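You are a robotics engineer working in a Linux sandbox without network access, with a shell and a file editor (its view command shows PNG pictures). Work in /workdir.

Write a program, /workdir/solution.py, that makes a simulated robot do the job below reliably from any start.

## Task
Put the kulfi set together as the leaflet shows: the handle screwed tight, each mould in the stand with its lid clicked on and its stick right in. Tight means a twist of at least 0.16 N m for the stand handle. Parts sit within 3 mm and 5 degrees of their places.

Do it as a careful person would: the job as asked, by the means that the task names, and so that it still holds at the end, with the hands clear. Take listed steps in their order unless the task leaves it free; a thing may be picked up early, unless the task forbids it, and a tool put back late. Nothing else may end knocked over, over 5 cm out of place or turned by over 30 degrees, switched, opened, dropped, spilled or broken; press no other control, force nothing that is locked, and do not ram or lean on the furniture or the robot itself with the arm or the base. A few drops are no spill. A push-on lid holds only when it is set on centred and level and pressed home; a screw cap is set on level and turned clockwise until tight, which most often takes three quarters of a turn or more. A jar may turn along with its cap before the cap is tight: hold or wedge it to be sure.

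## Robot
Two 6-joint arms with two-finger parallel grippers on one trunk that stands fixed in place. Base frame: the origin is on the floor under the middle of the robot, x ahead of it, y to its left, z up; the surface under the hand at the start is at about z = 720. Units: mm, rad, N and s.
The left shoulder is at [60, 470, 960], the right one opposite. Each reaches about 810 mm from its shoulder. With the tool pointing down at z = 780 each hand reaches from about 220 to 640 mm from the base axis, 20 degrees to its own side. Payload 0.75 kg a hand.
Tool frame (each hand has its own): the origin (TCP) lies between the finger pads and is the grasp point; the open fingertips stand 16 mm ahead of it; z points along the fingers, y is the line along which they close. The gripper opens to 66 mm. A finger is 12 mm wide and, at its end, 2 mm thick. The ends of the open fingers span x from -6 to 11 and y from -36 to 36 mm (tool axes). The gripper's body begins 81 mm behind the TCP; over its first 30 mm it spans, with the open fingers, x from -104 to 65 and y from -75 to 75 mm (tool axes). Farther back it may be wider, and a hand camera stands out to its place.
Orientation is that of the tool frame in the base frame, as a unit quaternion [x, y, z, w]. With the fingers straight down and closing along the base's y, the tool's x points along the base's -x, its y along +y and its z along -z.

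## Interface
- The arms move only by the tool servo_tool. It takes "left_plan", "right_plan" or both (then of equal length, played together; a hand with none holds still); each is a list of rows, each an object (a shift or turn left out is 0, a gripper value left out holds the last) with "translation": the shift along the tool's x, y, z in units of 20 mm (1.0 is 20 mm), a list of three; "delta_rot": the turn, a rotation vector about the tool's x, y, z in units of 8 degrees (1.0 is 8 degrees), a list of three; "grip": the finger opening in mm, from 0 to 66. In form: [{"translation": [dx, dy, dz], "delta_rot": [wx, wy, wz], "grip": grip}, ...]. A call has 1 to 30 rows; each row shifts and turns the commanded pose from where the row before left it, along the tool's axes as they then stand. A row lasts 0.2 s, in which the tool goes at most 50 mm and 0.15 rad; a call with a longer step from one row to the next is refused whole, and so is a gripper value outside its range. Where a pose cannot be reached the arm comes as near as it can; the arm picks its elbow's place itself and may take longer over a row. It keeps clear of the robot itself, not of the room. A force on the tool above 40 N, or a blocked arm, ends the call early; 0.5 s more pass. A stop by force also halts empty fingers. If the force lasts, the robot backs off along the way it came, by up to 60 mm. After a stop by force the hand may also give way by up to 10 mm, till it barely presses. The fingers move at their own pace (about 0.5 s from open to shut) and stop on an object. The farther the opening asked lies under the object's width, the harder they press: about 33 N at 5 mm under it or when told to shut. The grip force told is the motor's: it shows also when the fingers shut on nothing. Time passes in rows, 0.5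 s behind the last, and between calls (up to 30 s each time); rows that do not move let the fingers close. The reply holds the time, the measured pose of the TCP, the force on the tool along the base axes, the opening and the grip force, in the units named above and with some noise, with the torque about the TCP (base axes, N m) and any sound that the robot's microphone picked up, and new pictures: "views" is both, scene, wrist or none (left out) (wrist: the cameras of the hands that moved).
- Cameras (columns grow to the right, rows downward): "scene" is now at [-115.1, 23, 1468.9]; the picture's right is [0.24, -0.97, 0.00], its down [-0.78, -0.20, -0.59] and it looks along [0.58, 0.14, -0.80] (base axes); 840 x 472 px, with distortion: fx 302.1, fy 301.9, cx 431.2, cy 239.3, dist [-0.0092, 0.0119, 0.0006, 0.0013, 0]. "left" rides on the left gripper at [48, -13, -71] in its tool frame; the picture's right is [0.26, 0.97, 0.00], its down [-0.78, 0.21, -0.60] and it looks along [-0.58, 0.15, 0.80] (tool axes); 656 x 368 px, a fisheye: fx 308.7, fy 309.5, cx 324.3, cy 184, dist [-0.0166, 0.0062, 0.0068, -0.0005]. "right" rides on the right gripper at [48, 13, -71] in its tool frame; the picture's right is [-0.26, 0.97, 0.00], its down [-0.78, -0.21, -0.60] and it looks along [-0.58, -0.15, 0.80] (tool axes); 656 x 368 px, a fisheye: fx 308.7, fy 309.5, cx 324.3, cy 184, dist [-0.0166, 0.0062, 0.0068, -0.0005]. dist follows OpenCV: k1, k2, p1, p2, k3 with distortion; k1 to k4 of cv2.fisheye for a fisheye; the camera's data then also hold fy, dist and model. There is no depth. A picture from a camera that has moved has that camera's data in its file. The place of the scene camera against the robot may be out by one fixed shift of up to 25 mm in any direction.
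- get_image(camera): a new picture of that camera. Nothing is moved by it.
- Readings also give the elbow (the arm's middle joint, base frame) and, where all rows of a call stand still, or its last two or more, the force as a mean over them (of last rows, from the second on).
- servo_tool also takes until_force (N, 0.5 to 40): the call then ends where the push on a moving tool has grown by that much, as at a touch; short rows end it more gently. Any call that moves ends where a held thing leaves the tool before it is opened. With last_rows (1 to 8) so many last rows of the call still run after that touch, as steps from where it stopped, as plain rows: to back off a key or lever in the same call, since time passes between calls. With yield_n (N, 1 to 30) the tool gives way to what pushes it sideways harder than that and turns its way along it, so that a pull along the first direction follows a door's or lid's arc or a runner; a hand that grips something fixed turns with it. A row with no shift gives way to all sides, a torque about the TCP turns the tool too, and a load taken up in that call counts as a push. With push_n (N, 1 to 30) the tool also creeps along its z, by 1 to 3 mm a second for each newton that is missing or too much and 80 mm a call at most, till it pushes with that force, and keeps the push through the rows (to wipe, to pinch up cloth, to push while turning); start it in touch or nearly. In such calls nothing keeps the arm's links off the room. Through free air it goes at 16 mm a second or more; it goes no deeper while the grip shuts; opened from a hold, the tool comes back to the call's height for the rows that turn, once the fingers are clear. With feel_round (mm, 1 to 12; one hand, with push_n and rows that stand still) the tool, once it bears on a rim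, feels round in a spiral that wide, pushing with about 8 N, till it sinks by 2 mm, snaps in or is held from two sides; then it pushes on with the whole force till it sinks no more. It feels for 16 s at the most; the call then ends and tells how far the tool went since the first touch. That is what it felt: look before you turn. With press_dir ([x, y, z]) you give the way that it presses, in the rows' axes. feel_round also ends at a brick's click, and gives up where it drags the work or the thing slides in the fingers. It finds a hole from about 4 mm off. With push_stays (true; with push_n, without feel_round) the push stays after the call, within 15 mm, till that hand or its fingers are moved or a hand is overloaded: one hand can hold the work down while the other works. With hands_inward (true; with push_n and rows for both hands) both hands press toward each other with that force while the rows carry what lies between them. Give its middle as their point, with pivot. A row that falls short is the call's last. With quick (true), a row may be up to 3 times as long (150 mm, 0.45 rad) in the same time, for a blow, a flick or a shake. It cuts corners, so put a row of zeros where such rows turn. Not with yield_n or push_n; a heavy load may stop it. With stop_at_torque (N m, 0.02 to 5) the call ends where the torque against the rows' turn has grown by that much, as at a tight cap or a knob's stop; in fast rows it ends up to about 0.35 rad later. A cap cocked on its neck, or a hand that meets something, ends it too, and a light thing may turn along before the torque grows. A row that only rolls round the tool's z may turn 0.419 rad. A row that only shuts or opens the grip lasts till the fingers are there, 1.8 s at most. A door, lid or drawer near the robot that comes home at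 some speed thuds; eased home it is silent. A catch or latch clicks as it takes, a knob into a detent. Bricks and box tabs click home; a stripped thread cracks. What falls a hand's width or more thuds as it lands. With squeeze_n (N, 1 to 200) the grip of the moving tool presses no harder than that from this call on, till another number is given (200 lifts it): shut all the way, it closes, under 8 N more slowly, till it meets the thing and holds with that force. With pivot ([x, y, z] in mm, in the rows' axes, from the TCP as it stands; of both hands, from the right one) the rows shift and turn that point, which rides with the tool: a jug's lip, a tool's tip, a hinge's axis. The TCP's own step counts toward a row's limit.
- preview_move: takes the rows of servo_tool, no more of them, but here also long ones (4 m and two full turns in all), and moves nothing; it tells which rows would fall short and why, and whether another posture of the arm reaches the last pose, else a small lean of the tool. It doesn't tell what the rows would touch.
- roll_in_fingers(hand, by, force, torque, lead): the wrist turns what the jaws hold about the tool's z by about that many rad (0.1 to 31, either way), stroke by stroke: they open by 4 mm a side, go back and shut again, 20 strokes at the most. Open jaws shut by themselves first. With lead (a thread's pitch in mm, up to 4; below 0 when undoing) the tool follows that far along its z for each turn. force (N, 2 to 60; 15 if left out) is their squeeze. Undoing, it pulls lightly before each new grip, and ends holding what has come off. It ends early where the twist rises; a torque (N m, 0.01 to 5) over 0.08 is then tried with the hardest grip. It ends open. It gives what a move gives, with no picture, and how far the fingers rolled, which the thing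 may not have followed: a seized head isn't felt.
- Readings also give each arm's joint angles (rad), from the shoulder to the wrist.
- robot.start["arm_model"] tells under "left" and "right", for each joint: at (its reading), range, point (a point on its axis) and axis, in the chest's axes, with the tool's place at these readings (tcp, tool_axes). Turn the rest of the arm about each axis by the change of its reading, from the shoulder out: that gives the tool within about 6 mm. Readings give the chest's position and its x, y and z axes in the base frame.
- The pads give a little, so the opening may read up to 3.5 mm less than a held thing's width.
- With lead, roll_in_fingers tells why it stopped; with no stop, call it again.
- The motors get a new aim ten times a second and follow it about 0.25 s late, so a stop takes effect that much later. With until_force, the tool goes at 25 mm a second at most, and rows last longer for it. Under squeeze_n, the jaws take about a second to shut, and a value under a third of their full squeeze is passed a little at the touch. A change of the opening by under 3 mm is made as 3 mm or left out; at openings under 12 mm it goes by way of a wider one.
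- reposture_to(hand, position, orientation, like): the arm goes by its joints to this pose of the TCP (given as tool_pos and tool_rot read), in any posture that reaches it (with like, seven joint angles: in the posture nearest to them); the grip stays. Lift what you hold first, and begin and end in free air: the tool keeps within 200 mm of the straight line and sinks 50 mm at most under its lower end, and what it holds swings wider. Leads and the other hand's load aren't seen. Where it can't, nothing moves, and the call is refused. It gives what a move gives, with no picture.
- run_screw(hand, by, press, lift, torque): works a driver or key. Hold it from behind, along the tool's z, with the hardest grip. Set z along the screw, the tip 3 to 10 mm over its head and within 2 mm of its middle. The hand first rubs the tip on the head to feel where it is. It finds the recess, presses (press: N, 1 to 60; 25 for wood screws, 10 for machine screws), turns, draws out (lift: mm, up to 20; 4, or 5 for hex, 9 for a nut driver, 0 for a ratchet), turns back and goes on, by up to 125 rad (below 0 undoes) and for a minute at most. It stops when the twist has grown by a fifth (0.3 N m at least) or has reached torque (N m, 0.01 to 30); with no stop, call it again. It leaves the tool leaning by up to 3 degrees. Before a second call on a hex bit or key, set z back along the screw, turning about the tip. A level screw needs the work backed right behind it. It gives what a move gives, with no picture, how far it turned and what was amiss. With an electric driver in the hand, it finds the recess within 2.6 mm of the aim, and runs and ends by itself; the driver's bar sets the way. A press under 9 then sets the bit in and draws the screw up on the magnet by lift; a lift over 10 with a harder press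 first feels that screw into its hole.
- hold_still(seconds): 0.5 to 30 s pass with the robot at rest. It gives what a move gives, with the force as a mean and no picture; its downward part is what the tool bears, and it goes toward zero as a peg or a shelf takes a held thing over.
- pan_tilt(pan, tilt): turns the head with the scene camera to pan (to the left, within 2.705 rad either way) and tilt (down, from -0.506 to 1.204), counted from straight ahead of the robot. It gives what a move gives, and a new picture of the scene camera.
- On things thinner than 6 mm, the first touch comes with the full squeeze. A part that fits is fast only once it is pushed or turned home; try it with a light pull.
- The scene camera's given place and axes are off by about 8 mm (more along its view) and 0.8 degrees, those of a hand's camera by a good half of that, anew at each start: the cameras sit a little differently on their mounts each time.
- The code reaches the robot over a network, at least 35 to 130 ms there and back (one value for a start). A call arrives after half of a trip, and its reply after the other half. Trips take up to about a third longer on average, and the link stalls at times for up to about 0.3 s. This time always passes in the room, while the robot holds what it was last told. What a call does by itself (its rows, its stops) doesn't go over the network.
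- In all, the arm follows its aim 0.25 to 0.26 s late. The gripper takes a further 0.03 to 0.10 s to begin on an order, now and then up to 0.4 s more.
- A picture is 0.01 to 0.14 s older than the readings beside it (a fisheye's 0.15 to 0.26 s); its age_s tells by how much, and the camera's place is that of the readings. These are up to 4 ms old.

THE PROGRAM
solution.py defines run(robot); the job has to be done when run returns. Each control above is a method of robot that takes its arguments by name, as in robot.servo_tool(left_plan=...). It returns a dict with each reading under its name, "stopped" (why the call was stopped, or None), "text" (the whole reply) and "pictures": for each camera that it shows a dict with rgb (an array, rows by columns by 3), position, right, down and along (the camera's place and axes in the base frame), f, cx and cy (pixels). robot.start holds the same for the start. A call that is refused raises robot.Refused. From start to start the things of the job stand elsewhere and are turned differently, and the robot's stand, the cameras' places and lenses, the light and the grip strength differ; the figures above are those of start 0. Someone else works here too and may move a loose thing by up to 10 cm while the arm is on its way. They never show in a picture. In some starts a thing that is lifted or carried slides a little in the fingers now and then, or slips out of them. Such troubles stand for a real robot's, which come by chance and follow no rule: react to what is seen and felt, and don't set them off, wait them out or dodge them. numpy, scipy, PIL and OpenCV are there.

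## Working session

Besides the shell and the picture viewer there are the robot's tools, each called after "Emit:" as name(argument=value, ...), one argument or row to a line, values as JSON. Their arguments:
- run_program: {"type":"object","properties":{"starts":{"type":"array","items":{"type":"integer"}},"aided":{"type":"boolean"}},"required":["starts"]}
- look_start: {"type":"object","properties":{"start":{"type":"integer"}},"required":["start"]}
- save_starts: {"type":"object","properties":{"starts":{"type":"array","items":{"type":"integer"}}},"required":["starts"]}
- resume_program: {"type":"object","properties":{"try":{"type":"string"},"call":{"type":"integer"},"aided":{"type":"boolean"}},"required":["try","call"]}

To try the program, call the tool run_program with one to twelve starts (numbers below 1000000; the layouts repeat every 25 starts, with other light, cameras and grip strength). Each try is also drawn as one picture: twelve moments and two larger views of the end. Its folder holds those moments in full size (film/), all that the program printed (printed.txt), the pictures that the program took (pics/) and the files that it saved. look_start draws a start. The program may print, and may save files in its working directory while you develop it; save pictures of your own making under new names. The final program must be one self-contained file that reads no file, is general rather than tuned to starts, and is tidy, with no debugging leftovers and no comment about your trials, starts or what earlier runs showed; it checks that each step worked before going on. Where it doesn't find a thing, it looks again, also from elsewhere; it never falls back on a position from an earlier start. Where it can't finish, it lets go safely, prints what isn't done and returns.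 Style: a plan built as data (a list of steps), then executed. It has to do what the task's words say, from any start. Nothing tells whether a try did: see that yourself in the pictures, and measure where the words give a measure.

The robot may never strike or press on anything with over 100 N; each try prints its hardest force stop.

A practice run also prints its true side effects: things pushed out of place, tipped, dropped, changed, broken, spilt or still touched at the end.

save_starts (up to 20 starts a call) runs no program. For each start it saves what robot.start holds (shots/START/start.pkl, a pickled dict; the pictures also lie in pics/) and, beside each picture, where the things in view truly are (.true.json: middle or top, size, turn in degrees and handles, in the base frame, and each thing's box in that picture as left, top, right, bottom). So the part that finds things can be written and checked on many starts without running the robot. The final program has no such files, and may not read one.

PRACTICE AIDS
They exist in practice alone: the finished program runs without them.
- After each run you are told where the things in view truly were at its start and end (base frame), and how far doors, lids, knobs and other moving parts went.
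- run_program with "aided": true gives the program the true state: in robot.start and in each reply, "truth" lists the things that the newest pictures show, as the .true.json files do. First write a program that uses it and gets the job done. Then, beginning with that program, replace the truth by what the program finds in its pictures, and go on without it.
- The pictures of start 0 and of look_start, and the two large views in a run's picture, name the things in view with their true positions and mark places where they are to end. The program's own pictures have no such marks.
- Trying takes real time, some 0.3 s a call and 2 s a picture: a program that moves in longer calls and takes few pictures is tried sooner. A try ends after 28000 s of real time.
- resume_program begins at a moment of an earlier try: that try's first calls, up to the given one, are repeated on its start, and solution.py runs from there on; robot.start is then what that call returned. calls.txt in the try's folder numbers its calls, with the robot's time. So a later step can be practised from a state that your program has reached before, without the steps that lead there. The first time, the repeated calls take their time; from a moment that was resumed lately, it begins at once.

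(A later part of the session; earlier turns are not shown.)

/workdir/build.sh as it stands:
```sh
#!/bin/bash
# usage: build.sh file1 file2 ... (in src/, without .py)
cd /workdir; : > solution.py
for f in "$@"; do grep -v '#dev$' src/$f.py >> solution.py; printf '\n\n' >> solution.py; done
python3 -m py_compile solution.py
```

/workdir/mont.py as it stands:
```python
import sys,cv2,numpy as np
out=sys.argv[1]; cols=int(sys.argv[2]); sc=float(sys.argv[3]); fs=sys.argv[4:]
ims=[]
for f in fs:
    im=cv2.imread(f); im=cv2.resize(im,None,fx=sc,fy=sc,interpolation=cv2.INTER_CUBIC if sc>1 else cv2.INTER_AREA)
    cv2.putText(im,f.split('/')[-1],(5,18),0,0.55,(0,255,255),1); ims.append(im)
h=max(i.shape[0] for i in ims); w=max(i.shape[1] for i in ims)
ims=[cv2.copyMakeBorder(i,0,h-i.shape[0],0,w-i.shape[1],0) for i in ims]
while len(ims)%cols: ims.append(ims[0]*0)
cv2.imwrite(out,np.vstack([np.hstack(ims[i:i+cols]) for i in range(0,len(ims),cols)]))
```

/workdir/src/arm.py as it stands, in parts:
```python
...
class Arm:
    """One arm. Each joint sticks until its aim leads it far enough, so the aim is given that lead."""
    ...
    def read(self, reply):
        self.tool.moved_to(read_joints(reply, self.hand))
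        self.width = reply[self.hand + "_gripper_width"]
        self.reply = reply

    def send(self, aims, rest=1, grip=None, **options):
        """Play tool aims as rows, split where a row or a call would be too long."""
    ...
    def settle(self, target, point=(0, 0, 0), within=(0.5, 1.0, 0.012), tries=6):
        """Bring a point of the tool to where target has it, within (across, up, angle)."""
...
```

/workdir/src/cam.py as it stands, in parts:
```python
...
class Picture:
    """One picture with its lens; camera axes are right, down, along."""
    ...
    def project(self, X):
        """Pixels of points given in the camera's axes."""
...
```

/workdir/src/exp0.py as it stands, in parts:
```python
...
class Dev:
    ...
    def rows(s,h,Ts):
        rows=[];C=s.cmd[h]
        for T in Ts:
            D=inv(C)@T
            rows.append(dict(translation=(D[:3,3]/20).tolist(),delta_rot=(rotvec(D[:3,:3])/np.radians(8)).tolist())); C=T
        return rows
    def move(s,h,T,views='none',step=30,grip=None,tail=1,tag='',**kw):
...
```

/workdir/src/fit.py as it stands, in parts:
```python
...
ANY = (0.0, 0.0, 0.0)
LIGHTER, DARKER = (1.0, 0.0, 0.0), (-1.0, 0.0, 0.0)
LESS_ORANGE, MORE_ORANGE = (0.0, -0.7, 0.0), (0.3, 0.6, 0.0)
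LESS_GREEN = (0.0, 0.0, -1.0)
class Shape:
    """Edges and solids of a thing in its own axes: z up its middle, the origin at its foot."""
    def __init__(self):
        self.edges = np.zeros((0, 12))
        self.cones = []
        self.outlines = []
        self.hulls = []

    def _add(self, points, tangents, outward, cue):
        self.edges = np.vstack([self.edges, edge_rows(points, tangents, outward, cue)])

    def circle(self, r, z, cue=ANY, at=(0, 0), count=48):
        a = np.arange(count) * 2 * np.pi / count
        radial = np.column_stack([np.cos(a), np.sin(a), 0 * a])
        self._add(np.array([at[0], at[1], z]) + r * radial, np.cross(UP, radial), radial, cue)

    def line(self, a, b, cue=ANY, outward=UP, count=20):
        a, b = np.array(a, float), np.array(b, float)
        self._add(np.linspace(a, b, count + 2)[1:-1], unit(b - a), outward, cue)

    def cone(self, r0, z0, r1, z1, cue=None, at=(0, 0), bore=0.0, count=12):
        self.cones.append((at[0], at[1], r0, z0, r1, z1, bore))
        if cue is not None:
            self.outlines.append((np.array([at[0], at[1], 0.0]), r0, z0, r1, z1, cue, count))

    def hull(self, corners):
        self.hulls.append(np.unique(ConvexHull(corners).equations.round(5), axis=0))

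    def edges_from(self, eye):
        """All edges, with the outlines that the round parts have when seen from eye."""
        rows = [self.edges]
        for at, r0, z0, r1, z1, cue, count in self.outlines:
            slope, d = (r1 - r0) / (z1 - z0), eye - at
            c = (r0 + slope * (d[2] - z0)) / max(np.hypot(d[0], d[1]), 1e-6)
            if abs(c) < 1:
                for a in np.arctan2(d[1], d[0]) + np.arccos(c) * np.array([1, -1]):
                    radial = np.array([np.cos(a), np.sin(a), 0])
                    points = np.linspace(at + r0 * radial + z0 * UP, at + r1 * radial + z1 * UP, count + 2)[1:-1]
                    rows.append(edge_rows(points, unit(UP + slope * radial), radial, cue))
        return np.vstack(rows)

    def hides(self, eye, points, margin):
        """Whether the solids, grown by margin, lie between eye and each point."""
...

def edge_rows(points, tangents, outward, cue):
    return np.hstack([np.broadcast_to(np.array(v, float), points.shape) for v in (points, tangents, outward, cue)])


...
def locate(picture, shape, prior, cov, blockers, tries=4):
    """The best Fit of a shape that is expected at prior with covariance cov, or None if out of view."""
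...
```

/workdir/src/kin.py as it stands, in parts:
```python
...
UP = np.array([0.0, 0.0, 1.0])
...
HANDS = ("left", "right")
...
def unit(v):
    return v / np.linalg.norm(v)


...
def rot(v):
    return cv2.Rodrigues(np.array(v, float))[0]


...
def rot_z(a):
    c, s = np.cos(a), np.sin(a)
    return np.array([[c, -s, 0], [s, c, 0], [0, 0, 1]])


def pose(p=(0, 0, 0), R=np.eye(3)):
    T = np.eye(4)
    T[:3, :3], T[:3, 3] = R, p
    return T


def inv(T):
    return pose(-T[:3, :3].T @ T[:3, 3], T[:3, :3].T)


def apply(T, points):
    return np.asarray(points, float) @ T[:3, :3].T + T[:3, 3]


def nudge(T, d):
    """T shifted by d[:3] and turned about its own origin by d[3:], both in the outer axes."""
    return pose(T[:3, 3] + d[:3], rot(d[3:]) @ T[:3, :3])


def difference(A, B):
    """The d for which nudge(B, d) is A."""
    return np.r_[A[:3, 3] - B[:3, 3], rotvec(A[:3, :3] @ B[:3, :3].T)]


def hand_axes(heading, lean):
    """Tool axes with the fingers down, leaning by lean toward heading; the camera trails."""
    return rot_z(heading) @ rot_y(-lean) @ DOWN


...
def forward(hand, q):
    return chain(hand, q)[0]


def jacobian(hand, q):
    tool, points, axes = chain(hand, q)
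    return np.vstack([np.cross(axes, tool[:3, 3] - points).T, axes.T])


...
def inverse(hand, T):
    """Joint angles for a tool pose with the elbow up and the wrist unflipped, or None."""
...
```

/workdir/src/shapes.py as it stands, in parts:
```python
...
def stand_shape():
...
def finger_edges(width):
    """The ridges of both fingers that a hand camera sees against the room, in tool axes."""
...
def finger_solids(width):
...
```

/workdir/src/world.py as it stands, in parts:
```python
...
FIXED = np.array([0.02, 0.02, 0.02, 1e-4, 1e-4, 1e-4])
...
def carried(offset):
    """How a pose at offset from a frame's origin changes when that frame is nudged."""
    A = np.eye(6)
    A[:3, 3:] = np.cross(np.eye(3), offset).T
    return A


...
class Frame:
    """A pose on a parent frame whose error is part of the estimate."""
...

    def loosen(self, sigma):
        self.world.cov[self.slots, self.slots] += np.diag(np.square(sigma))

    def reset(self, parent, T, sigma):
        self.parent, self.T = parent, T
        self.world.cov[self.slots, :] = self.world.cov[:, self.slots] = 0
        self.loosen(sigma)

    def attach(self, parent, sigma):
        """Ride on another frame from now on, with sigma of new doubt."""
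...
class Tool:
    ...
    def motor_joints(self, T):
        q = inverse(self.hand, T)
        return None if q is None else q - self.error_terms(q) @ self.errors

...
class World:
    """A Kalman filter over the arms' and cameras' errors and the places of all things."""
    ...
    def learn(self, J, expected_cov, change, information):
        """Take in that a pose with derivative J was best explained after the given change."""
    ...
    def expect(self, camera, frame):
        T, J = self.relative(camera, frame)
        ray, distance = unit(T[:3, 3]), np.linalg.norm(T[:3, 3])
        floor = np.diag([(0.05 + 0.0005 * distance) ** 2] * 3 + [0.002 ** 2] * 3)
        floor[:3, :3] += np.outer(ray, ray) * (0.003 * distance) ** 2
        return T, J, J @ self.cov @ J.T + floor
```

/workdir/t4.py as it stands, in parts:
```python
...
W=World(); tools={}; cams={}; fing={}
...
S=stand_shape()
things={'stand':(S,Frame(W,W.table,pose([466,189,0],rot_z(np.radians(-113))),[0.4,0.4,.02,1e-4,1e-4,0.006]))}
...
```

View /workdir/v/c.png

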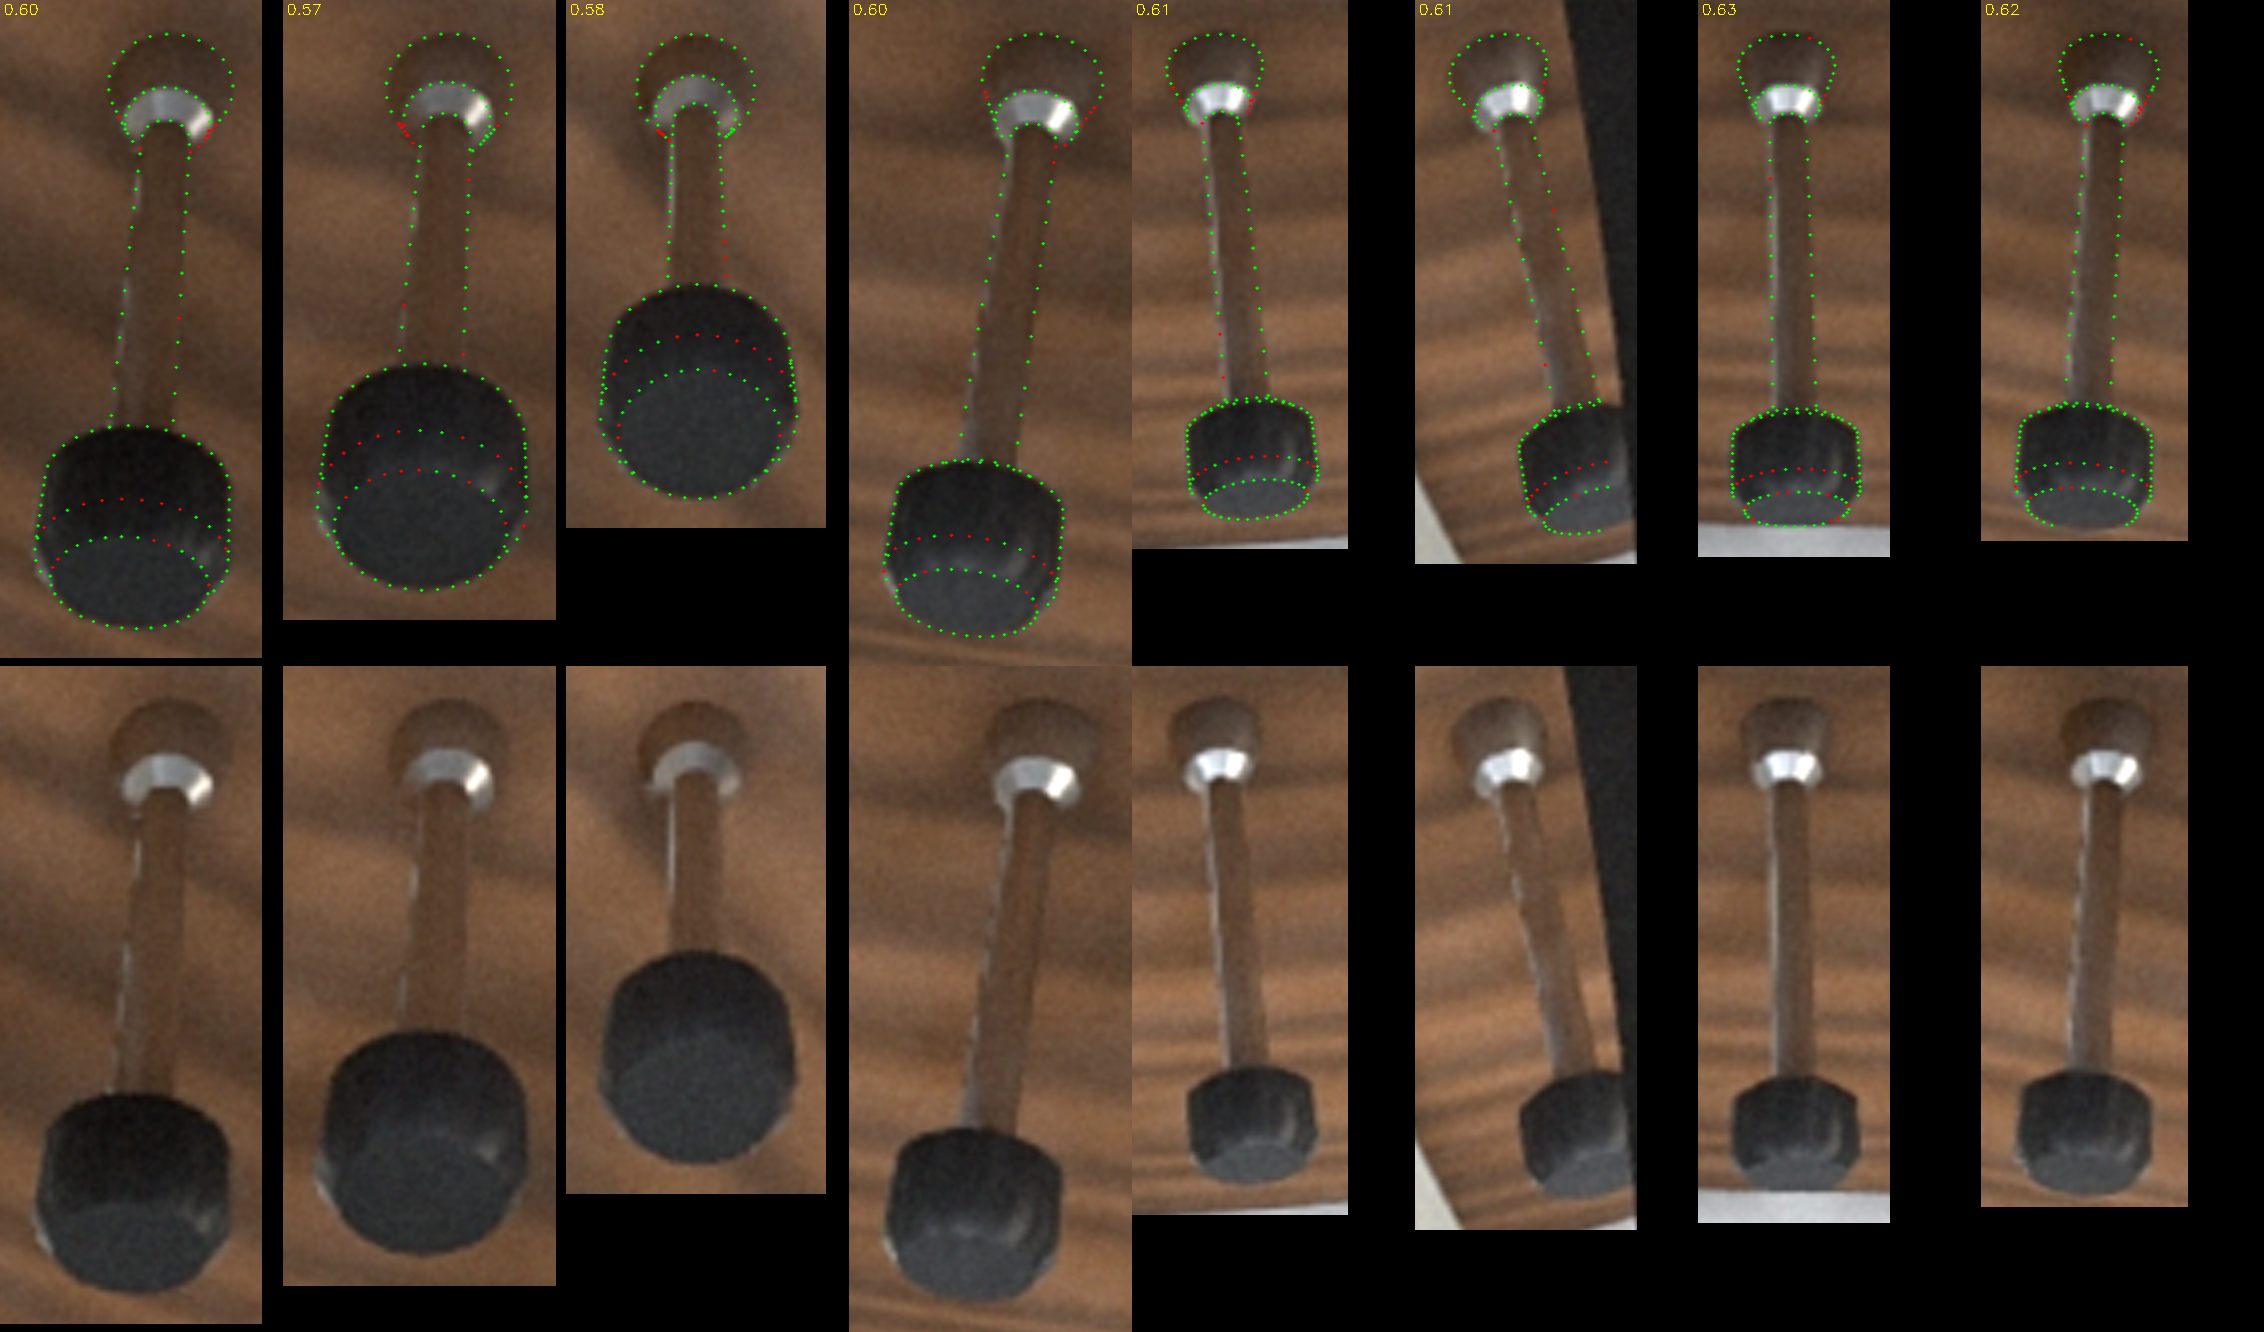

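View /workdir/v/b.png

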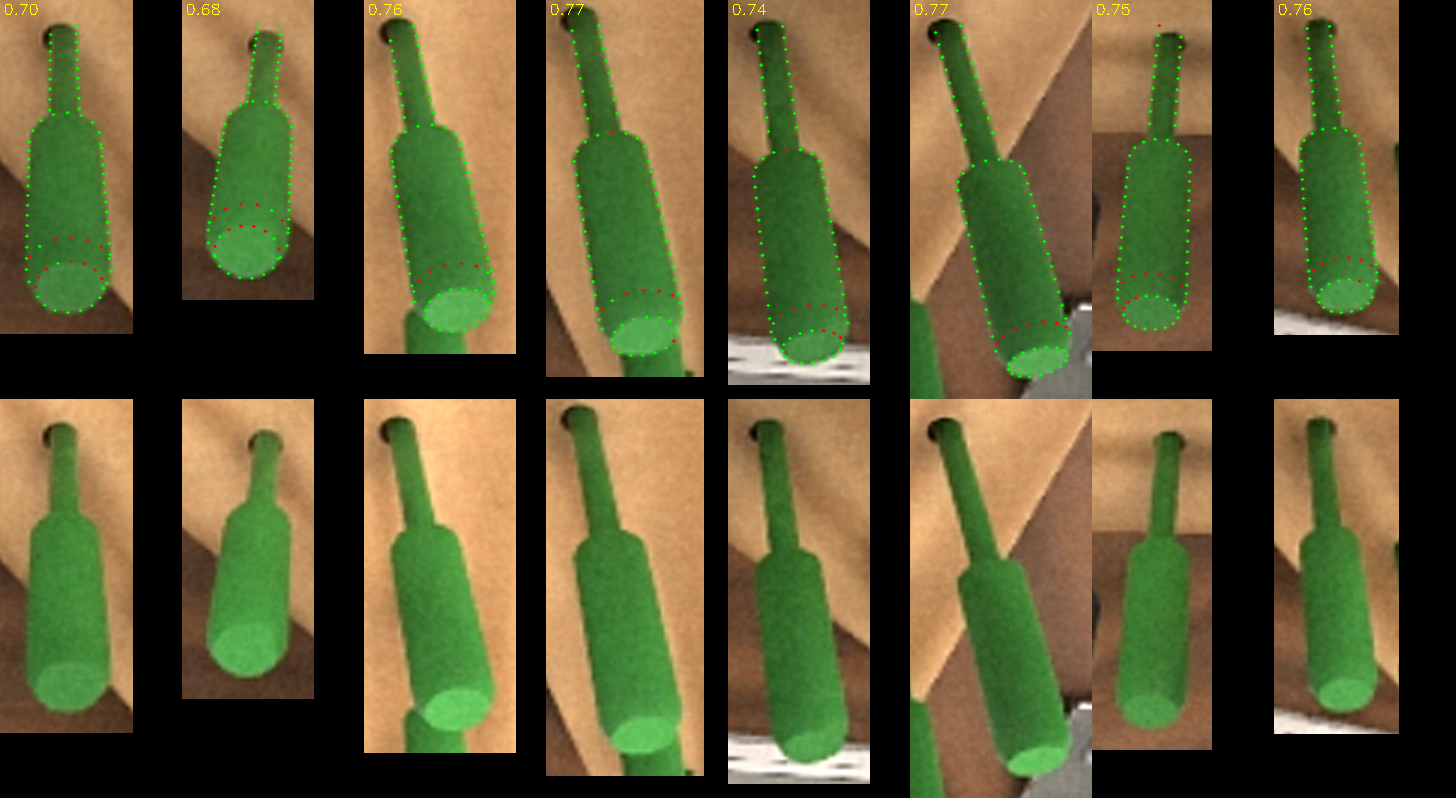

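```bash
cd /workdir
python3 - <<'E'
import re
s=open('src/fit.py').read()
s=s.replace("""        self.outlines = []
        self.hulls = []
""","""        self.outlines = []
        self.rims = []
        self.hulls = []
""")
s=s.replace("""        a = np.arange(count) * 2 * np.pi / count
        radial = np.column_stack([np.cos(a), np.sin(a), 0 * a])
        self._add(""","""        radial = spokes(count)
        self._add(""")
s=s.replace('''    def hull(self, corners):''','''    def lathe(self, profile, cue):
        """A round solid through (radius, height) corners from its foot up, seen by its outline."""
        corners = np.array([(0, profile[0][1]), *profile, (0, profile[-1][1])], float)
        normals = [unit(step[::-1] * (1, -1)) for step in np.diff(corners, axis=0)]
        for (r0, z0), (r1, z1) in zip(profile, profile[1:]):
            self.cone(r0, z0, r1, z1, cue, count=int(np.clip((z1 - z0) / 2.5, 1, 18)))
        for (r, z), below, above in zip(profile, normals, normals[1:]):
            self.rims.append((r, z, below, above, cue, spokes(int(12 + 1.5 * r))))

    def hull(self, corners):''')
s=s.replace('''        return np.vstack(rows)

    def hides''','''        for r, z, below, above, cue, radial in self.rims:
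            sight = np.column_stack([radial @ eye - r, np.full(len(radial), eye[2] - z)])
            out = radial[(sight @ below) * (sight @ above) < 0]
            slant = below + above
            rows.append(edge_rows(r * out + z * UP, out[:, [1, 0, 2]] * (-1, 1, 0), slant[0] * out + slant[1] * UP, cue))
        return np.vstack(rows)

    def hides''')
s=s.replace('''def edge_rows(''','''def spokes(count):
    a = np.arange(count) * 2 * np.pi / count
    return np.column_stack([np.cos(a), np.sin(a), 0 * a])


def edge_rows(''')
open('src/fit.py','w').write(s)
s=open('src/world.py').read()
s=s.replace('''    def loosen(self, sigma):
        self.world.cov[self.slots, self.slots] += np.diag(np.square(sigma))

    def reset(self, parent, T, sigma):
        self.parent, self.T = parent, T
        self.world.cov[self.slots, :] = self.world.cov[:, self.slots] = 0
        self.loosen(sigma)
''','''    def loosen(self, sigma, height=0.0):
        """Add doubt about the place of the point at that height on the own axis, and about turns round it."""
        A = carried(-height * self.T[:3, 2])
        self.world.cov[self.slots, self.slots] += A @ np.diag(np.square(sigma)) @ A.T

    def reset(self, parent, T, sigma, height=0.0):
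        self.parent, self.T = parent, T
        self.world.cov[self.slots, :] = self.world.cov[:, self.slots] = 0
        self.loosen(sigma, height)
''')
open('src/world.py','w').write(s)
E
cp src/parts.py parts_param.py
cat > src/parts.py <<'E'
from shapes import *  #dev
MOULD_HEIGHT, LID_HEIGHT, STICK_HEIGHT, HANDLE_HEIGHT = 89.6, 22.2, 114.0, 128.7
LID_DECK, STICK_SHOULDER = 14.2, 74.0


def mould_shape():
    s = Shape()
    s.cone(12.4, 0, 21.5, MOULD_HEIGHT, ANY, count=10)
    s.circle(21.5, MOULD_HEIGHT, DARKER)
    s.circle(19.9, MOULD_HEIGHT, LIGHTER)
    s.circle(12.4, 0, count=16)
    return s


def lid_shape():
    s = Shape()
    s.lathe([(25.1, 0), (24.6, LID_DECK)], LESS_ORANGE)
    s.circle(24.6, LID_DECK, count=36)
    s.cone(8.4, LID_DECK, 8.4, LID_HEIGHT)
    s.circle(8.4, LID_DECK, count=20)
    s.circle(8.4, LID_HEIGHT, count=20)
    s.circle(4.5, LID_HEIGHT, MORE_ORANGE, count=16)
    return s


def stick_shape():
    s = Shape()
    s.lathe([(2.8, 0), (2.8, STICK_SHOULDER)], LESS_GREEN)
    s.lathe([(5.5, STICK_SHOULDER), (6.4, 75.5), (6.4, 110), (5.0, STICK_HEIGHT)], LESS_GREEN)
    return s


def handle_shape():
    s = Shape()
    s.lathe([(13.0, 0), (13.0, 2), (8.7, 15)], ANY)
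    s.cone(8.7, 15, 4.8, 21)
    s.circle(8.7, 15, DARKER, count=24)
    s.circle(4.8, 21, LIGHTER, count=12)
    s.cone(4.8, 21, 4.8, 108, ANY, count=14)
    s.lathe([(11, 108.5), (13.7, 111.2), (13.7, 124.2), (11, HANDLE_HEIGHT)], LIGHTER)
    return s
E
cat > src/exp3.py <<'E'
import pickle,time
np.set_printoptions(precision=2,suppress=True,linewidth=170)
MR=np.array([1,1,1,1e3,1e3,1e3])
SHAPES=dict(stand=stand_shape(),mould=mould_shape(),lid=lid_shape(),stick=stick_shape(),handle=handle_shape())
NAMES={'kulfi stand':'stand','kulfi mould':'mould','kulfi stick':'stick','mould lid':'lid','stand handle':'handle'}
KP=np.array([43,265,227,10.4,37,10.4])
class Thing:
    def __init__(s,W,kind,T,sig):
        s.kind=kind; s.shape=SHAPES[kind]; s.frame=Frame(W,W.table,T,sig)
    at=property(lambda s:s.frame.at)
class Lab:
    def __init__(s,robot):
        s.robot=robot; s.W=W=World(); s.arms={}; s.n=0; s.log=[]
        for h in HANDS: s.arms[h]=Arm(robot,W,h,s.on)
        s.things=[]; s.nf={h:0 for h in HANDS}
        for t in robot.start['truth']:
            k=NAMES.get(t['name'])
            if k:
                tl=0.03 if k=='stick' else 1e-3
                s.things.append(Thing(W,k,pose([*t['centre'][:2],t['foot_top_z'][0]-720],rot_z(np.radians(t['yaw']))),[2,2,0.05,tl,tl,0.01 if k=='stand' else 1e-4]))
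        s.stand=s.of('stand')[0]
    def of(s,k): return [t for t in s.things if t.kind==k]
    def on(s,r):
        for a in s.arms.values(): a.read(r)
        if r.get('sound'): print('  SOUND',r['sound'])
    def look(s,h,tag='',only=None,say=True):
        A=s.arms[h]; W=s.W; r=s.robot.get_image(camera=h); P=Picture(r['pictures'][h]); s.truth=r.get('truth'); out=[]
        im=cv2.resize(P.rgb[...,::-1],None,fx=2,fy=2,interpolation=cv2.INTER_CUBIC)
        if s.nf[h]<4 and A.width>60:
            T,J,cov=W.expect(A.camera,A.tool); f=locate(P,finger_edges(A.width),T,cov,[]); W.learn(J,cov,difference(f.T,T),f.information); s.nf[h]+=1
        for t in sorted(s.things,key=lambda t:t.kind!='stand'):
            C=inv(A.camera.at)
            bl=[(finger_solids(a.width),C@a.at,1.0) for a in s.arms.values()]+[(o.shape,C@o.at,0.3) for o in s.things if o is not t]
            T,J,cov=W.expect(A.camera,t.frame)
            if np.linalg.norm(T[:3,3])>420: continue
            f=locate(P,t.shape,T,cov,bl,tries=8 if t.kind=='stand' else 4)
            if not f or f.count<(100 if t.kind=='stand' else 25): continue
            ok=f.support>0.53 and f.surprise<40
            if ok: W.learn(J,cov,difference(f.T,T),f.information)
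            if only is None or t in only or not ok: out.append('%s%s n%d s%.2f x%.0f'%(t.kind,'' if ok else '!!',f.count,f.support,f.surprise))
            uv=P.project(apply(f.T,f.line.points))
            for p,g in zip(uv,f.share.sum(1)>0.4): cv2.circle(im,tuple(np.round(((p+0.5)*2-0.5)*16).astype(int)),10,(0,255,0) if g else (0,0,255),-1,cv2.LINE_AA,4)
        s.n+=1; cv2.imwrite('o%02d_%s_%s.jpg'%(s.n,h,tag),im)
        s.log.append(dict(n=s.n,tag=tag,h=h,pic=r['pictures'][h],cam=A.camera.at,tools={k:a.at for k,a in s.arms.items()},w={k:a.width for k,a in s.arms.items()},q=A.tool.q,things=[(t.kind,t.at) for t in s.things],truth=s.truth))
        if say: print(' look',s.n,h,tag,'; '.join(out))
    def true(s,t):
        c=t.at[:3,3]; L=[x for x in s.truth if NAMES.get(x['name'])==t.kind]
        if not L: return None
        x=min(L,key=lambda x:np.linalg.norm(np.array(x['centre'][:2])-c[:2])); return x['centre'],x['yaw'],x['tilt'],x['foot_top_z']
    def view_pose(s,h,C,heading,lean,dist):
        R=hand_axes(heading,lean); M=s.arms[h].camera.T
        return pose(C-R@(M[:3,3]+unit(M[:3,2]-0.12*M[:3,1])*dist),R)
    def state(s,h,tag):
        A=s.arms[h]; r=A.reply
        print(tag,'t',r['time'],'tcp',A.at[:3,3],'F',r[h+'_force'],'M',r[h+'_moment'],'w',A.width,'g',r[h+'_finger_force'])
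    def held(s,h,t):
        A=s.arms[h]; G=inv(A.at)@t.at; ax=G[:3,2]; hh=-(G[:3,3]-[0,0,6])@ax; p=G[:3,3]+hh*ax; p[1]=0
        ax2=unit(ax*[1,0,1]); R=rot(np.cross(ax,ax2))@G[:3,:3]
        t.frame.reset(A.tool,pose(p-hh*ax2,R),[1,0.3,1,0.015,0.03,1e-3],hh); A.held=t
    def push(s,h,T,F,point=(0,0,0),n=6,F0=(0,0,0),**o):
        A=s.arms[h]; q=A.tool.motor_joints(T); J=jacobian(h,q); r=T[:3,:3]@np.array(point,float)
        aims=[]
        for k in range(1,n+1):
            f=np.array(F0)+(np.array(F)-F0)*k/n
            aims.append(forward(h,q+(A.lead[1]+A.lead[-1])/2+J.T@np.r_[f,np.cross(r,f)]*1e-3/KP))
        return A.send(aims,**o)
    def save(s):
        for i in range(0,len(s.log),45): pickle.dump(s.log[i:i+45],open('log%d.pkl'%(i//45),'wb'))
E
cat > src/exp4.py <<'E'
def run(robot):
    L=Lab(robot); A=L.arms['left']; B=L.arms['right']; S=L.stand; H=L.of('handle')[0]
    try:
        C=S.at[:3,3]+40*UP
        for hd,ln,d in((-0.6,0.1,270),(0.5,0.3,250),(-1.6,0.1,240)):
            A.move(L.view_pose('left',C,hd,ln,d),rest=3); L.look('left','cal',[S])
        def G(dz): return pose(H.at[:3,3]+(119+dz)*UP,hand_axes(-0.6,0))
        A.move(G(60),rest=3); L.look('left','pre',[H])
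        for hd,ln,d in((0.6,0.5,330),(1.3,0.4,310),(0.9,0.7,290)):
            B.move(L.view_pose('right',C+40*UP,hd,ln,d),rest=3); L.look('right','cal',[S])
        A.move(G(30),rest=3); L.look('left','pre',[H])
        A.move(G(0)); print('settled',A.settle(G(0))); L.look('left','at',[H]); L.state('left','at')
        A.send([],rest=1,grip=0); L.state('left','shut'); L.held('left',H); L.look('left','shut',[H]); print(L.true(H),H.frame.T[:3,3],H.frame.T[:3,2]*1e3)
        A.move(nudge(A.at,np.r_[0,0,85,0,0,0]),rest=3); H.frame.loosen([.3,.1,.3,.005,.01,0],119); L.look('left','up',[H]); print(L.true(H),H.frame.T[:3,3],H.frame.T[:3,2]*1e3); L.state('left','up')
        def P(z):
            ax=H.at[:3,2]; R=rot(np.cross(ax,UP))@H.at[:3,:3]
            return pose(apply(S.at,[0,0,z]),R)@inv(H.frame.T)
        A.move(P(85),rest=3); L.look('left','over',[H,S]); L.look('right','over',[H,S]); print(L.true(H),H.frame.T[:3,3],H.frame.T[:3,2]*1e3)
        A.move(P(72)); print(A.settle(P(72),H.frame.T[:3,3])); L.look('left','near',[H,S]); L.look('right','near',[H,S])
        print(A.settle(P(71),H.frame.T[:3,3])); print('foot',apply(inv(S.at),H.at[:3,3]))
        for z in (68,65,62,59,56,53):
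            A.move(P(z),free=False,step=2); print(z,'foot',apply(inv(S.at),H.at[:3,3])); L.state('left','  ')
            if apply(inv(S.at),H.at[:3,3])[2]>z+3.5: break
        L.look('left','on',[H,S]); L.look('right','on',[H,S]); print(L.true(H),L.true(S))
        for k in range(6):
            r=robot.roll_in_fingers(hand='left',by=6.28,force=15,torque=0.2,lead=1.0); L.on(r); print(r['text'] if k==0 else r['text'][-400:]); print('STOP',r['stopped'],[k for k in r if not k.startswith(('left','right'))])
            L.state('left','rolled'); S.frame.loosen([2,2,0,0,0,0.1]); H.frame.loosen([2,2,2,.02,.02,0]); L.look('right','roll',[H,S]); print(L.true(H),L.true(S),'foot',apply(inv(S.at),H.at[:3,3]))
            if 'no stop' not in r['text'].lower() and k>=1: break
        A.aim=forward('left',A.tool.q); H.frame.attach(S.frame,FIXED); A.send([],rest=1,grip=66)
        A.move(nudge(A.at,np.r_[0,0,50,0,0,0]),free=False)
    finally: L.save()
E
./build.sh kin cam fit shapes parts world arm exp3 exp4
```

```text
(no output)
```

Emit:
run_program(
  starts=[0],
  aided=true,
)

```text
start 0: the program ran to its end; ended at 186 s after 49 calls; force stops 0; side effects: none; picture: runs/007_start0/film.png
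truly, at the start (base frame, mm): kulfi stand middle [466.0, 189.0, 754.0], turned -113.0 degrees; kulfi mould middle [270.0, 291.0, 765.0], turned 1.0 degrees; kulfi stick middle [603.0, 35.0, 785.0], turned -121.0 degrees; kulfi mould middle [276.0, 373.0, 765.0], turned 137.0 degrees; kulfi stick middle [578.0, -8.0, 785.0], turned -121.0 degrees; kulfi mould middle [392.0, 331.0, 765.0], turned -141.0 degrees; kulfi stick middle [552.0, -51.0, 785.0], turned -121.0 degrees; kulfi mould middle [349.0, 504.0, 765.0], turned 122.0 degrees; kulfi stick middle [525.0, -92.0, 785.0], turned -121.0 degrees; mould lid middle [269.0, 37.0, 731.0], turned -55.0 degrees; mould lid middle [286.0, -73.0, 731.0], turned -88.0 degrees; mould lid middle [400.0, 4.0, 731.0], turned -97.0 degrees; mould lid middle [412.0, -134.0, 731.0], turned -80.0 degrees; stand handle middle [540.0, 377.0, 785.0], turned -69.0 degrees; stick block middle [565.0, -28.0, 740.0], turned -121.0 degrees
truly, at the end (base frame, mm): kulfi stand middle [464.0, 190.0, 754.0], turned -119.0 degrees; kulfi mould middle [270.0, 291.0, 765.0], turned 1.0 degrees; kulfi stick middle [603.0, 35.0, 785.0], turned -121.0 degrees; kulfi mould middle [276.0, 373.0, 765.0], turned 137.0 degrees; kulfi stick middle [578.0, -8.0, 785.0], turned -121.0 degrees; kulfi mould middle [392.0, 331.0, 765.0], turned -141.0 degrees; kulfi stick middle [552.0, -51.0, 785.0], turned -121.0 degrees; kulfi mould middle [349.0, 504.0, 765.0], turned 122.0 degrees; kulfi stick middle [525.0, -92.0, 785.0], turned -121.0 degrees; mould lid middle [269.0, 37.0, 731.0], turned -55.0 degrees; mould lid middle [286.0, -73.0, 731.0], turned -88.0 degrees; mould lid middle [400.0, 4.0, 731.0], turned -97.0 degrees; mould lid middle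 [412.0, -134.0, 731.0], turned -80.0 degrees; stand handle middle [464.0, 190.0, 842.0], turned -154.0 degrees; stick block middle [565.0, -28.0, 740.0], turned -121.0 degrees; leaflet middle [800.0, 110.0, 853.0], turned -87.0 degrees
.1, 5.9] M [0.15, 0.12, -0.11] w 24.8 g 30.0
53 foot [-0.79 -0.35 58.7 ]
   t 59.1 tcp [465.94 190.25 897.21] F [-1.7, 1.4, 8.7] M [0.15, 0.21, -0.13] w 24.8 g 31.0
 look 16 left on stand n436 s0.67 x3; handle!! n106 s0.46 x20
 look 17 right on stand n762 s0.65 x3; mould!! n51 s0.52 x0; handle n93 s0.62 x22
([466.0, 189.0, 844.0], -70.0, 0, [779.0, 908.0]) ([466.0, 189.0, 754.0], -113.0, 0, [720.0, 788.0])
time: 91.6
left_tool_pos: [463.1, 185.3, 891.9]
left_tool_rot: [0.998, -0.064, 0.012, 0.007]
left_force: [4.8, -3.4, 0.4]
left_moment: [0.34, 0.05, 0.08]
left_gripper_width: 24.1
left_finger_force: 13.1
left_joint angles: [0.616, 0.534, 0.0, 1.363, -0.002, 1.216, -2.653]
left_elbow: [227.1, 351.9, 1188.0]
right_tool_pos: [335.0, 54.1, 876.3]
right_tool_rot: [-0.421, 0.844, 0.12, 0.31]
right_force: [1.2, 2.3, 2.9]
right_moment: [-0.13, 0.07, 0.0]
right_gripper_width: 65.9
right_finger_force: 0.1
right_joint angles: [1.155, 0.567, 0.0, 1.524, -0.48, 0.445, 0.602]
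right_elbow: [144.9, -277.1, 1180.9]
chest position: [-0.0, 0.1, 960.0]
chest axes: [[1.0, 0.0, 0.0], [0.0, 1.0, 0.0], [0.0, 0.0, 1.0]]
head pan, tilt: [0.246, 0.934]
fingers rolled: 3.892
strokes: 5
stopped: the arm has no room for the strokes
STOP the arm has no room for the strokes ['stopped', 'text', 'time', 'chest position', 'chest axes', 'head pan, tilt', 'fingers rolled', 'strokes', 'truth', 'pictures']
rolled t 91.6 tcp [462.19 191.8  894.27] F [4.8, -3.4, 0.4] M [0.34, 0.05, 0.08] w 24.1 g 13.1
 look 18 right roll stand n762 s0.66 x5; handle n98 s0.61 x3
([464.0, 190.0, 843.0], 67.0, 0, [778.0, 907.0]) ([464.0, 190.0, 754.0], -119.0, 0, [720.0, 788.0]) foot [ 2.12  0.07 58.55]
6, 1.3, 3.1]
right_mean force: [1.1, 1.34, 3.59]
right_moment: [-0.07, 0.0, -0.01]
right_gripper_width: 65.9
right_finger_force: 0.2
right_joint angles: [1.155, 0.567, 0.0, 1.524, -0.48, 0.445, 0.602]
right_elbow: [144.9, -277.1, 1180.9]
chest position: [-0.0, 0.1, 960.0]
chest axes: [[1.0, 0.0, 0.0], [0.0, 1.0, 0.0], [0.0, 0.0, 1.0]]
head pan, tilt: [0.246, 0.934]
fingers rolled: 3.403
strokes: 6
STOP None ['stopped', 'text', 'time', 'chest position', 'chest axes', 'head pan, tilt', 'fingers rolled', 'strokes', 'truth', 'pictures']
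rolled t 183.0 tcp [465.53 189.8  882.65] F [-3.3, 2.7, 1.6] M [-0.11, -0.1, 0.08] w 65.9 g 0.1
 look 19 right roll stand n755 s0.66 x3; handle!! n107 s0.42 x17
([464.0, 190.0, 842.0], -154.0, 0, [778.0, 907.0]) ([464.0, 190.0, 754.0], -119.0, 0, [720.0, 788.0]) foot [ 1.56  4.24 46.53]
```

```bash
cd /workdir; cut -c1-220 runs/007_start0/printed.txt | head -42; ls runs/007_start0; tail -8 runs/007_start0/calls.txt; cd runs/007_start0; python3 ../../mont.py ../../v/a.png 3 0.5 o10* o11* o14* o15* o17* o19*
```

```text
 look 1 left cal stand n848 s0.65 x2
 look 2 left cal stand n792 s0.65 x16; stick!! n45 s0.42 x1
 look 3 left cal stand n825 s0.65 x4
 look 4 left pre handle n109 s0.65 x9
 look 5 right cal stand n823 s0.65 x7
 look 6 right cal stand n838 s0.59 x21
 look 7 right cal stand n830 s0.65 x5; mould!! n51 s0.52 x1
 look 8 left pre handle n113 s0.61 x5
settled True
 look 9 left at handle n116 s0.62 x5
at t 35.5 tcp [537.1  379.2  839.24] F [7.1, -1.8, 0.2] M [0.07, 0.07, 0.02] w 65.9 g 0.0
shut t 37.1 tcp [536.46 379.84 839.16] F [2.9, -1.0, -0.6] M [-0.03, 0.1, 0.04] w 24.8 g 30.8
 look 10 left shut handle n106 s0.56 x3
([539.0, 378.0, 786.0], -70.0, 1, [721.0, 850.0]) [  0.3    1.29 117.22] [  -0.76  -11.54 -999.93]
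 look 11 left up handle n106 s0.69 x0
([536.0, 378.0, 867.0], -70.0, 1, [802.0, 931.0]) [  0.21   1.31 117.08] [   0.65  -11.73 -999.93]
up t 39.5 tcp [534.35 380.47 920.65] F [0.6, -0.7, -6.1] M [-0.04, -0.16, 0.06] w 24.8 g 31.1
 look 12 left over stand n492 s0.67 x4; handle n106 s0.60 x1
 look 13 right over stand n825 s0.65 x4; mould!! n51 s0.52 x1; handle n91 s0.62 x13
([467.0, 190.0, 868.0], -70.0, 1, [803.0, 932.0]) [  0.09   1.35 117.24] [   2.09  -12.6  -999.92]
True
 look 14 left near stand n476 s0.65 x4; handle n106 s0.54 x1
 look 15 right near stand n781 s0.66 x5; mould!! n51 s0.53 x1; handle n89 s0.66 x8
True
foot [ 0.38  0.06 71.77]
68 foot [-1.38  0.7  67.33]
   t 52.0 tcp [466.76 190.58 905.84] F [1.6, 0.2, 2.9] M [0.03, 0.11, -0.07] w 24.8 g 31.0
65 foot [-0.61  1.49 66.34]
   t 53.1 tcp [466.93 189.87 904.85] F [1.0, -0.3, 4.2] M [0.06, 0.2, -0.05] w 24.8 g 30.6
62 foot [-0.37  1.19 62.07]
   t 54.5 tcp [466.62 189.67 900.58] F [1.5, -0.4, 2.5] M [0.0, 0.11, -0.05] w 24.8 g 30.8
59 foot [-0.9   0.57 58.98]
   t 55.7 tcp [466.58 190.14 897.49] F [0.9, -1.3, 5.3] M [-0.02, -0.16, -0.07] w 24.8 g 30.4
56 foot [-0.78 -0.35 58.7 ]
   t 57.3 tcp [465.93 190.24 897.21] F [-2.7, 2.1, 5.9] M [0.15, 0.12, -0.11] w 24.8 g 30.0
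53 foot [-0.79 -0.35 58.7 ]
   t 59.1 tcp [465.94 190.25 897.21] F [-1.7, 1.4, 8.7] M [0.15, 0.21, -0.13] w 24.8 g 31.0
 look 16 left on stand n436 s0.67 x3; handle!! n106 s0.46 x20
 look 17 right on stand n762 s0.65 x3; mould!! n51 s0.52 x0; handle n93 s0.62 x22
([466.0, 189.0, 844.0], -70.0, 0, [779.0, 908.0]) ([466.0, 189.0, 754.0], -113.0, 0, [720.0, 788.0])
time: 91.6
left_tool_pos: [463.1, 185.3, 891.9]
calls.txt
film
film.png
log0.pkl
o01_left_cal.jpg
o02_left_cal.jpg
o03_left_cal.jpg
o04_left_pre.jpg
o05_right_cal.jpg
o06_right_cal.jpg
o07_right_cal.jpg
o08_left_pre.jpg
o09_left_at.jpg
o10_left_shut.jpg
o11_left_up.jpg
o12_left_over.jpg
o13_right_over.jpg
o14_left_near.jpg
o15_right_near.jpg
o16_left_on.jpg
o17_right_on.jpg
o18_right_roll.jpg
o19_right_roll.jpg
pics
printed.txt
solution.py
42 59.2 s get_image
43 59.4 s get_image
44 91.6 s roll_in_fingers
45 91.7 s get_image
46 183.0 s roll_in_fingers
47 183.1 s get_image
48 184.2 s servo_tool
49 185.6 s servo_tool
```

View /workdir/v/a.png

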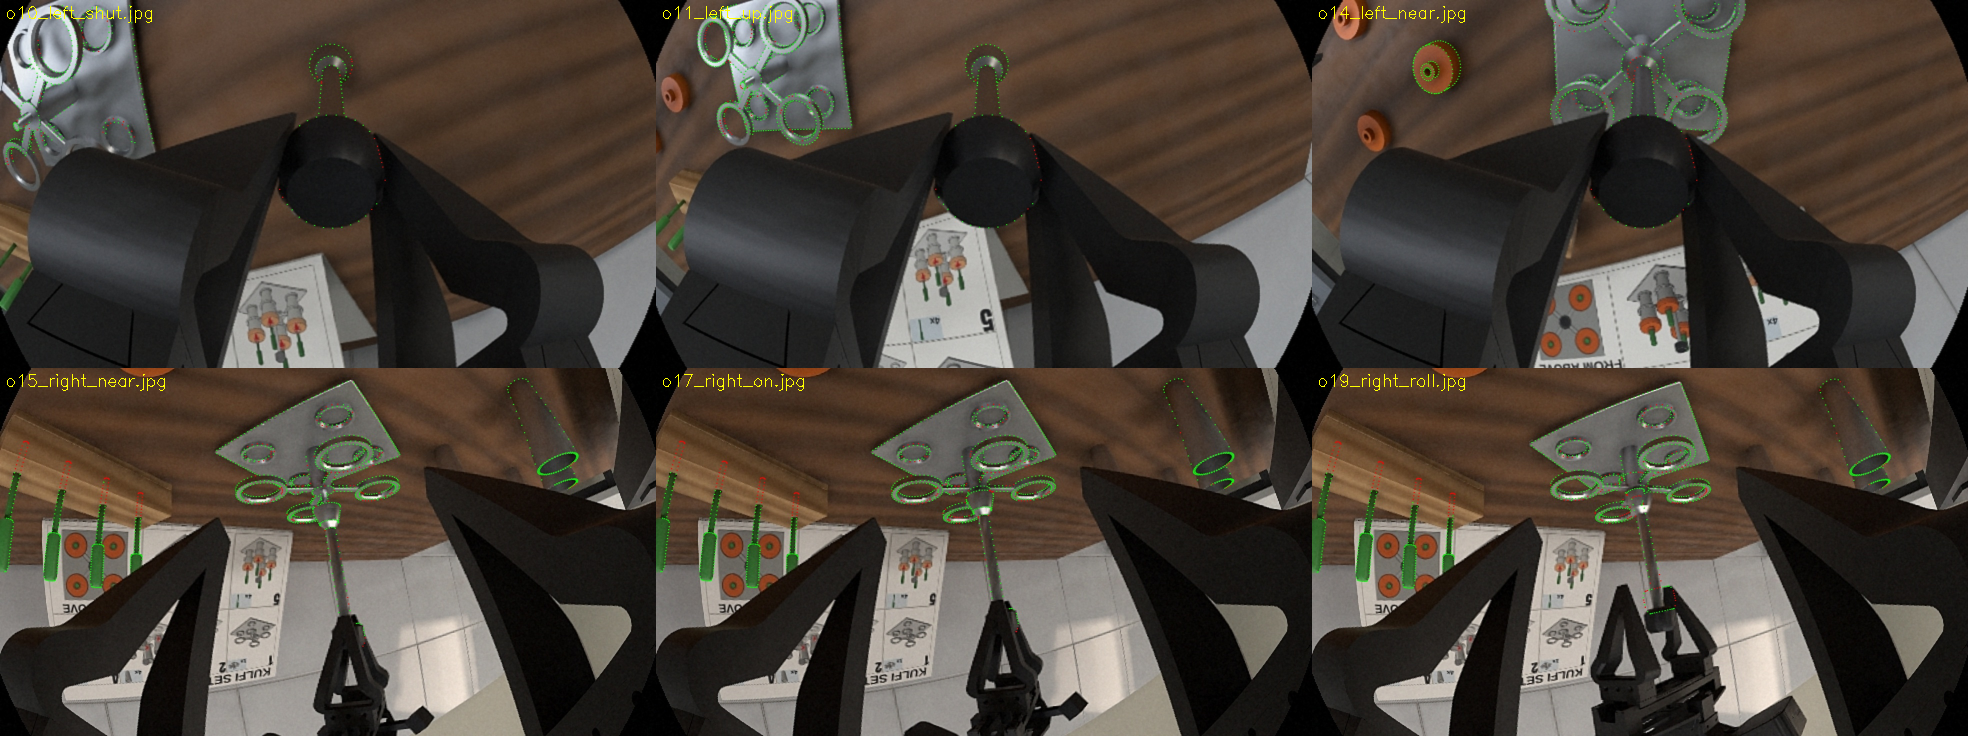

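```bash
cd /workdir && python3 - <<'E'
s=open('src/exp3.py').read()
s=s.replace("class Lab:","""class Counted:
    def __init__(s,r,n=0): s.r=r; s.n=n; s.start=r.start; s.Refused=r.Refused
    def __getattr__(s,k):
        if k.startswith('__') or k=='r': raise AttributeError(k)
        f=getattr(s.r,k)
        def g(**a):
            s.n+=1; return f(**a)
        return g
    def __getstate__(s): return dict(n=s.n)
def checkpoint(L,name):
    import io
    log,L.log=L.log,[]
    class P(pickle.Pickler):
        def persistent_id(s,o): return o.__name__ if isinstance(o,type) and globals().get(o.__name__) is o and o is not Rotation else None
    for a in L.arms.values(): a.reply={k:v for k,v in a.reply.items() if k!='pictures'}
    P(open(name+'.ck','wb')).dump(L); L.log=log; print('CHECKPOINT',name,'call',L.robot.n)
def restore(robot,path):
    class U(pickle.Unpickler):
        def persistent_load(s,k): return globals()[k]
    L=U(open(path,'rb')).load(); L.robot.__init__(robot,L.robot.n); return L
class Lab:""")
s=s.replace("s.robot=robot; s.W","s.robot=robot=Counted(robot); s.W")
s=s.replace("""        if r.get('sound'): print('  SOUND',r['sound'])""","""        x={k:v for k,v in r.items() if not k.startswith(('left','right','chest','head')) and k not in('stopped','text','time','truth','pictures')}
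        if x: print('  EXTRA',x)""")
s+='''    def roll(s,h,by,step=0.4,rest=0,**o):
        A=s.arms[h]; n=int(np.ceil(abs(by)/step)); rows=[{'delta_rot':[0,0,by/n/np.radians(8)]}]*n+[{'translation':[0,0,0]}]*rest
        r=s.robot.servo_tool(**{h+'_plan':rows},**o); s.on(r); A.aim=A.aim@pose(R=rot_z(by))
        qa=inverse(h,A.aim); lag=qa[5]-A.tool.q[5]
        if r['stopped']: qa[5]=A.tool.q[5]; A.aim=forward(h,qa)
        print('   roll %.2f q6 %.3f lag %.0f Mz %.2f F'%(by,A.tool.q[5],lag*1e3,r[h+'_moment'][2]),r[h+'_force'],'w',A.width,r['stopped'] or '')
        return r
'''
open('src/exp3.py','w').write(s)
s=open('src/exp4.py').read()
i=s.index("        for k in range(6):")
s=s[:i]+'''        checkpoint(L,'on')
        A.move(P(57),free=False)
        L.roll('left',2.9-A.tool.q[5],stop_at_torque=0.1)
        H.frame.attach(S.frame,FIXED)
        for k in range(8):
            A.send([],rest=1,grip=42); L.roll('left',-2.8-A.tool.q[5])
            S.frame.loosen([2,2,0,0,0,0.1]); H.frame.reset(S.frame,pose([0,0,H.frame.T[2,3]]),[.2,.2,1,.005,.005,0]); L.look('right','roll',[H,S]); print(L.true(H),L.true(S),'foot',apply(inv(S.at),H.at[:3,3]),'tcp',apply(inv(S.at),A.at[:3,3]),'t',A.reply['time'])
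            R=A.at[:3,:3]; T=pose(apply(H.at,[0,0,117]),rot(np.cross(R[:,2],-UP))@R); print(A.settle(T,within=(0.6,1.5,0.008)))
            A.send([],rest=1,grip=0,squeeze_n=15)
            for j in range(4):
                r=L.roll('left',1.4,stop_at_torque=0.1)
                if r['stopped']: break
            if r['stopped']: break
        S.frame.loosen([2,2,0,0,0,0.2]);L.look('right','end',[H,S]); print(L.true(H),L.true(S))
        for j in range(5):
            L.roll('left',0.03,rest=1)
        S.frame.loosen([2,2,0,0,0,0.1]);L.look('right','end',[H,S]); print(L.true(H),L.true(S))
        checkpoint(L,'tight')
    finally: L.save()
'''
open('src/exp4.py','w').write(s)
E
./build.sh kin cam fit shapes parts world arm exp3 exp4
```

```text
(no output)
```

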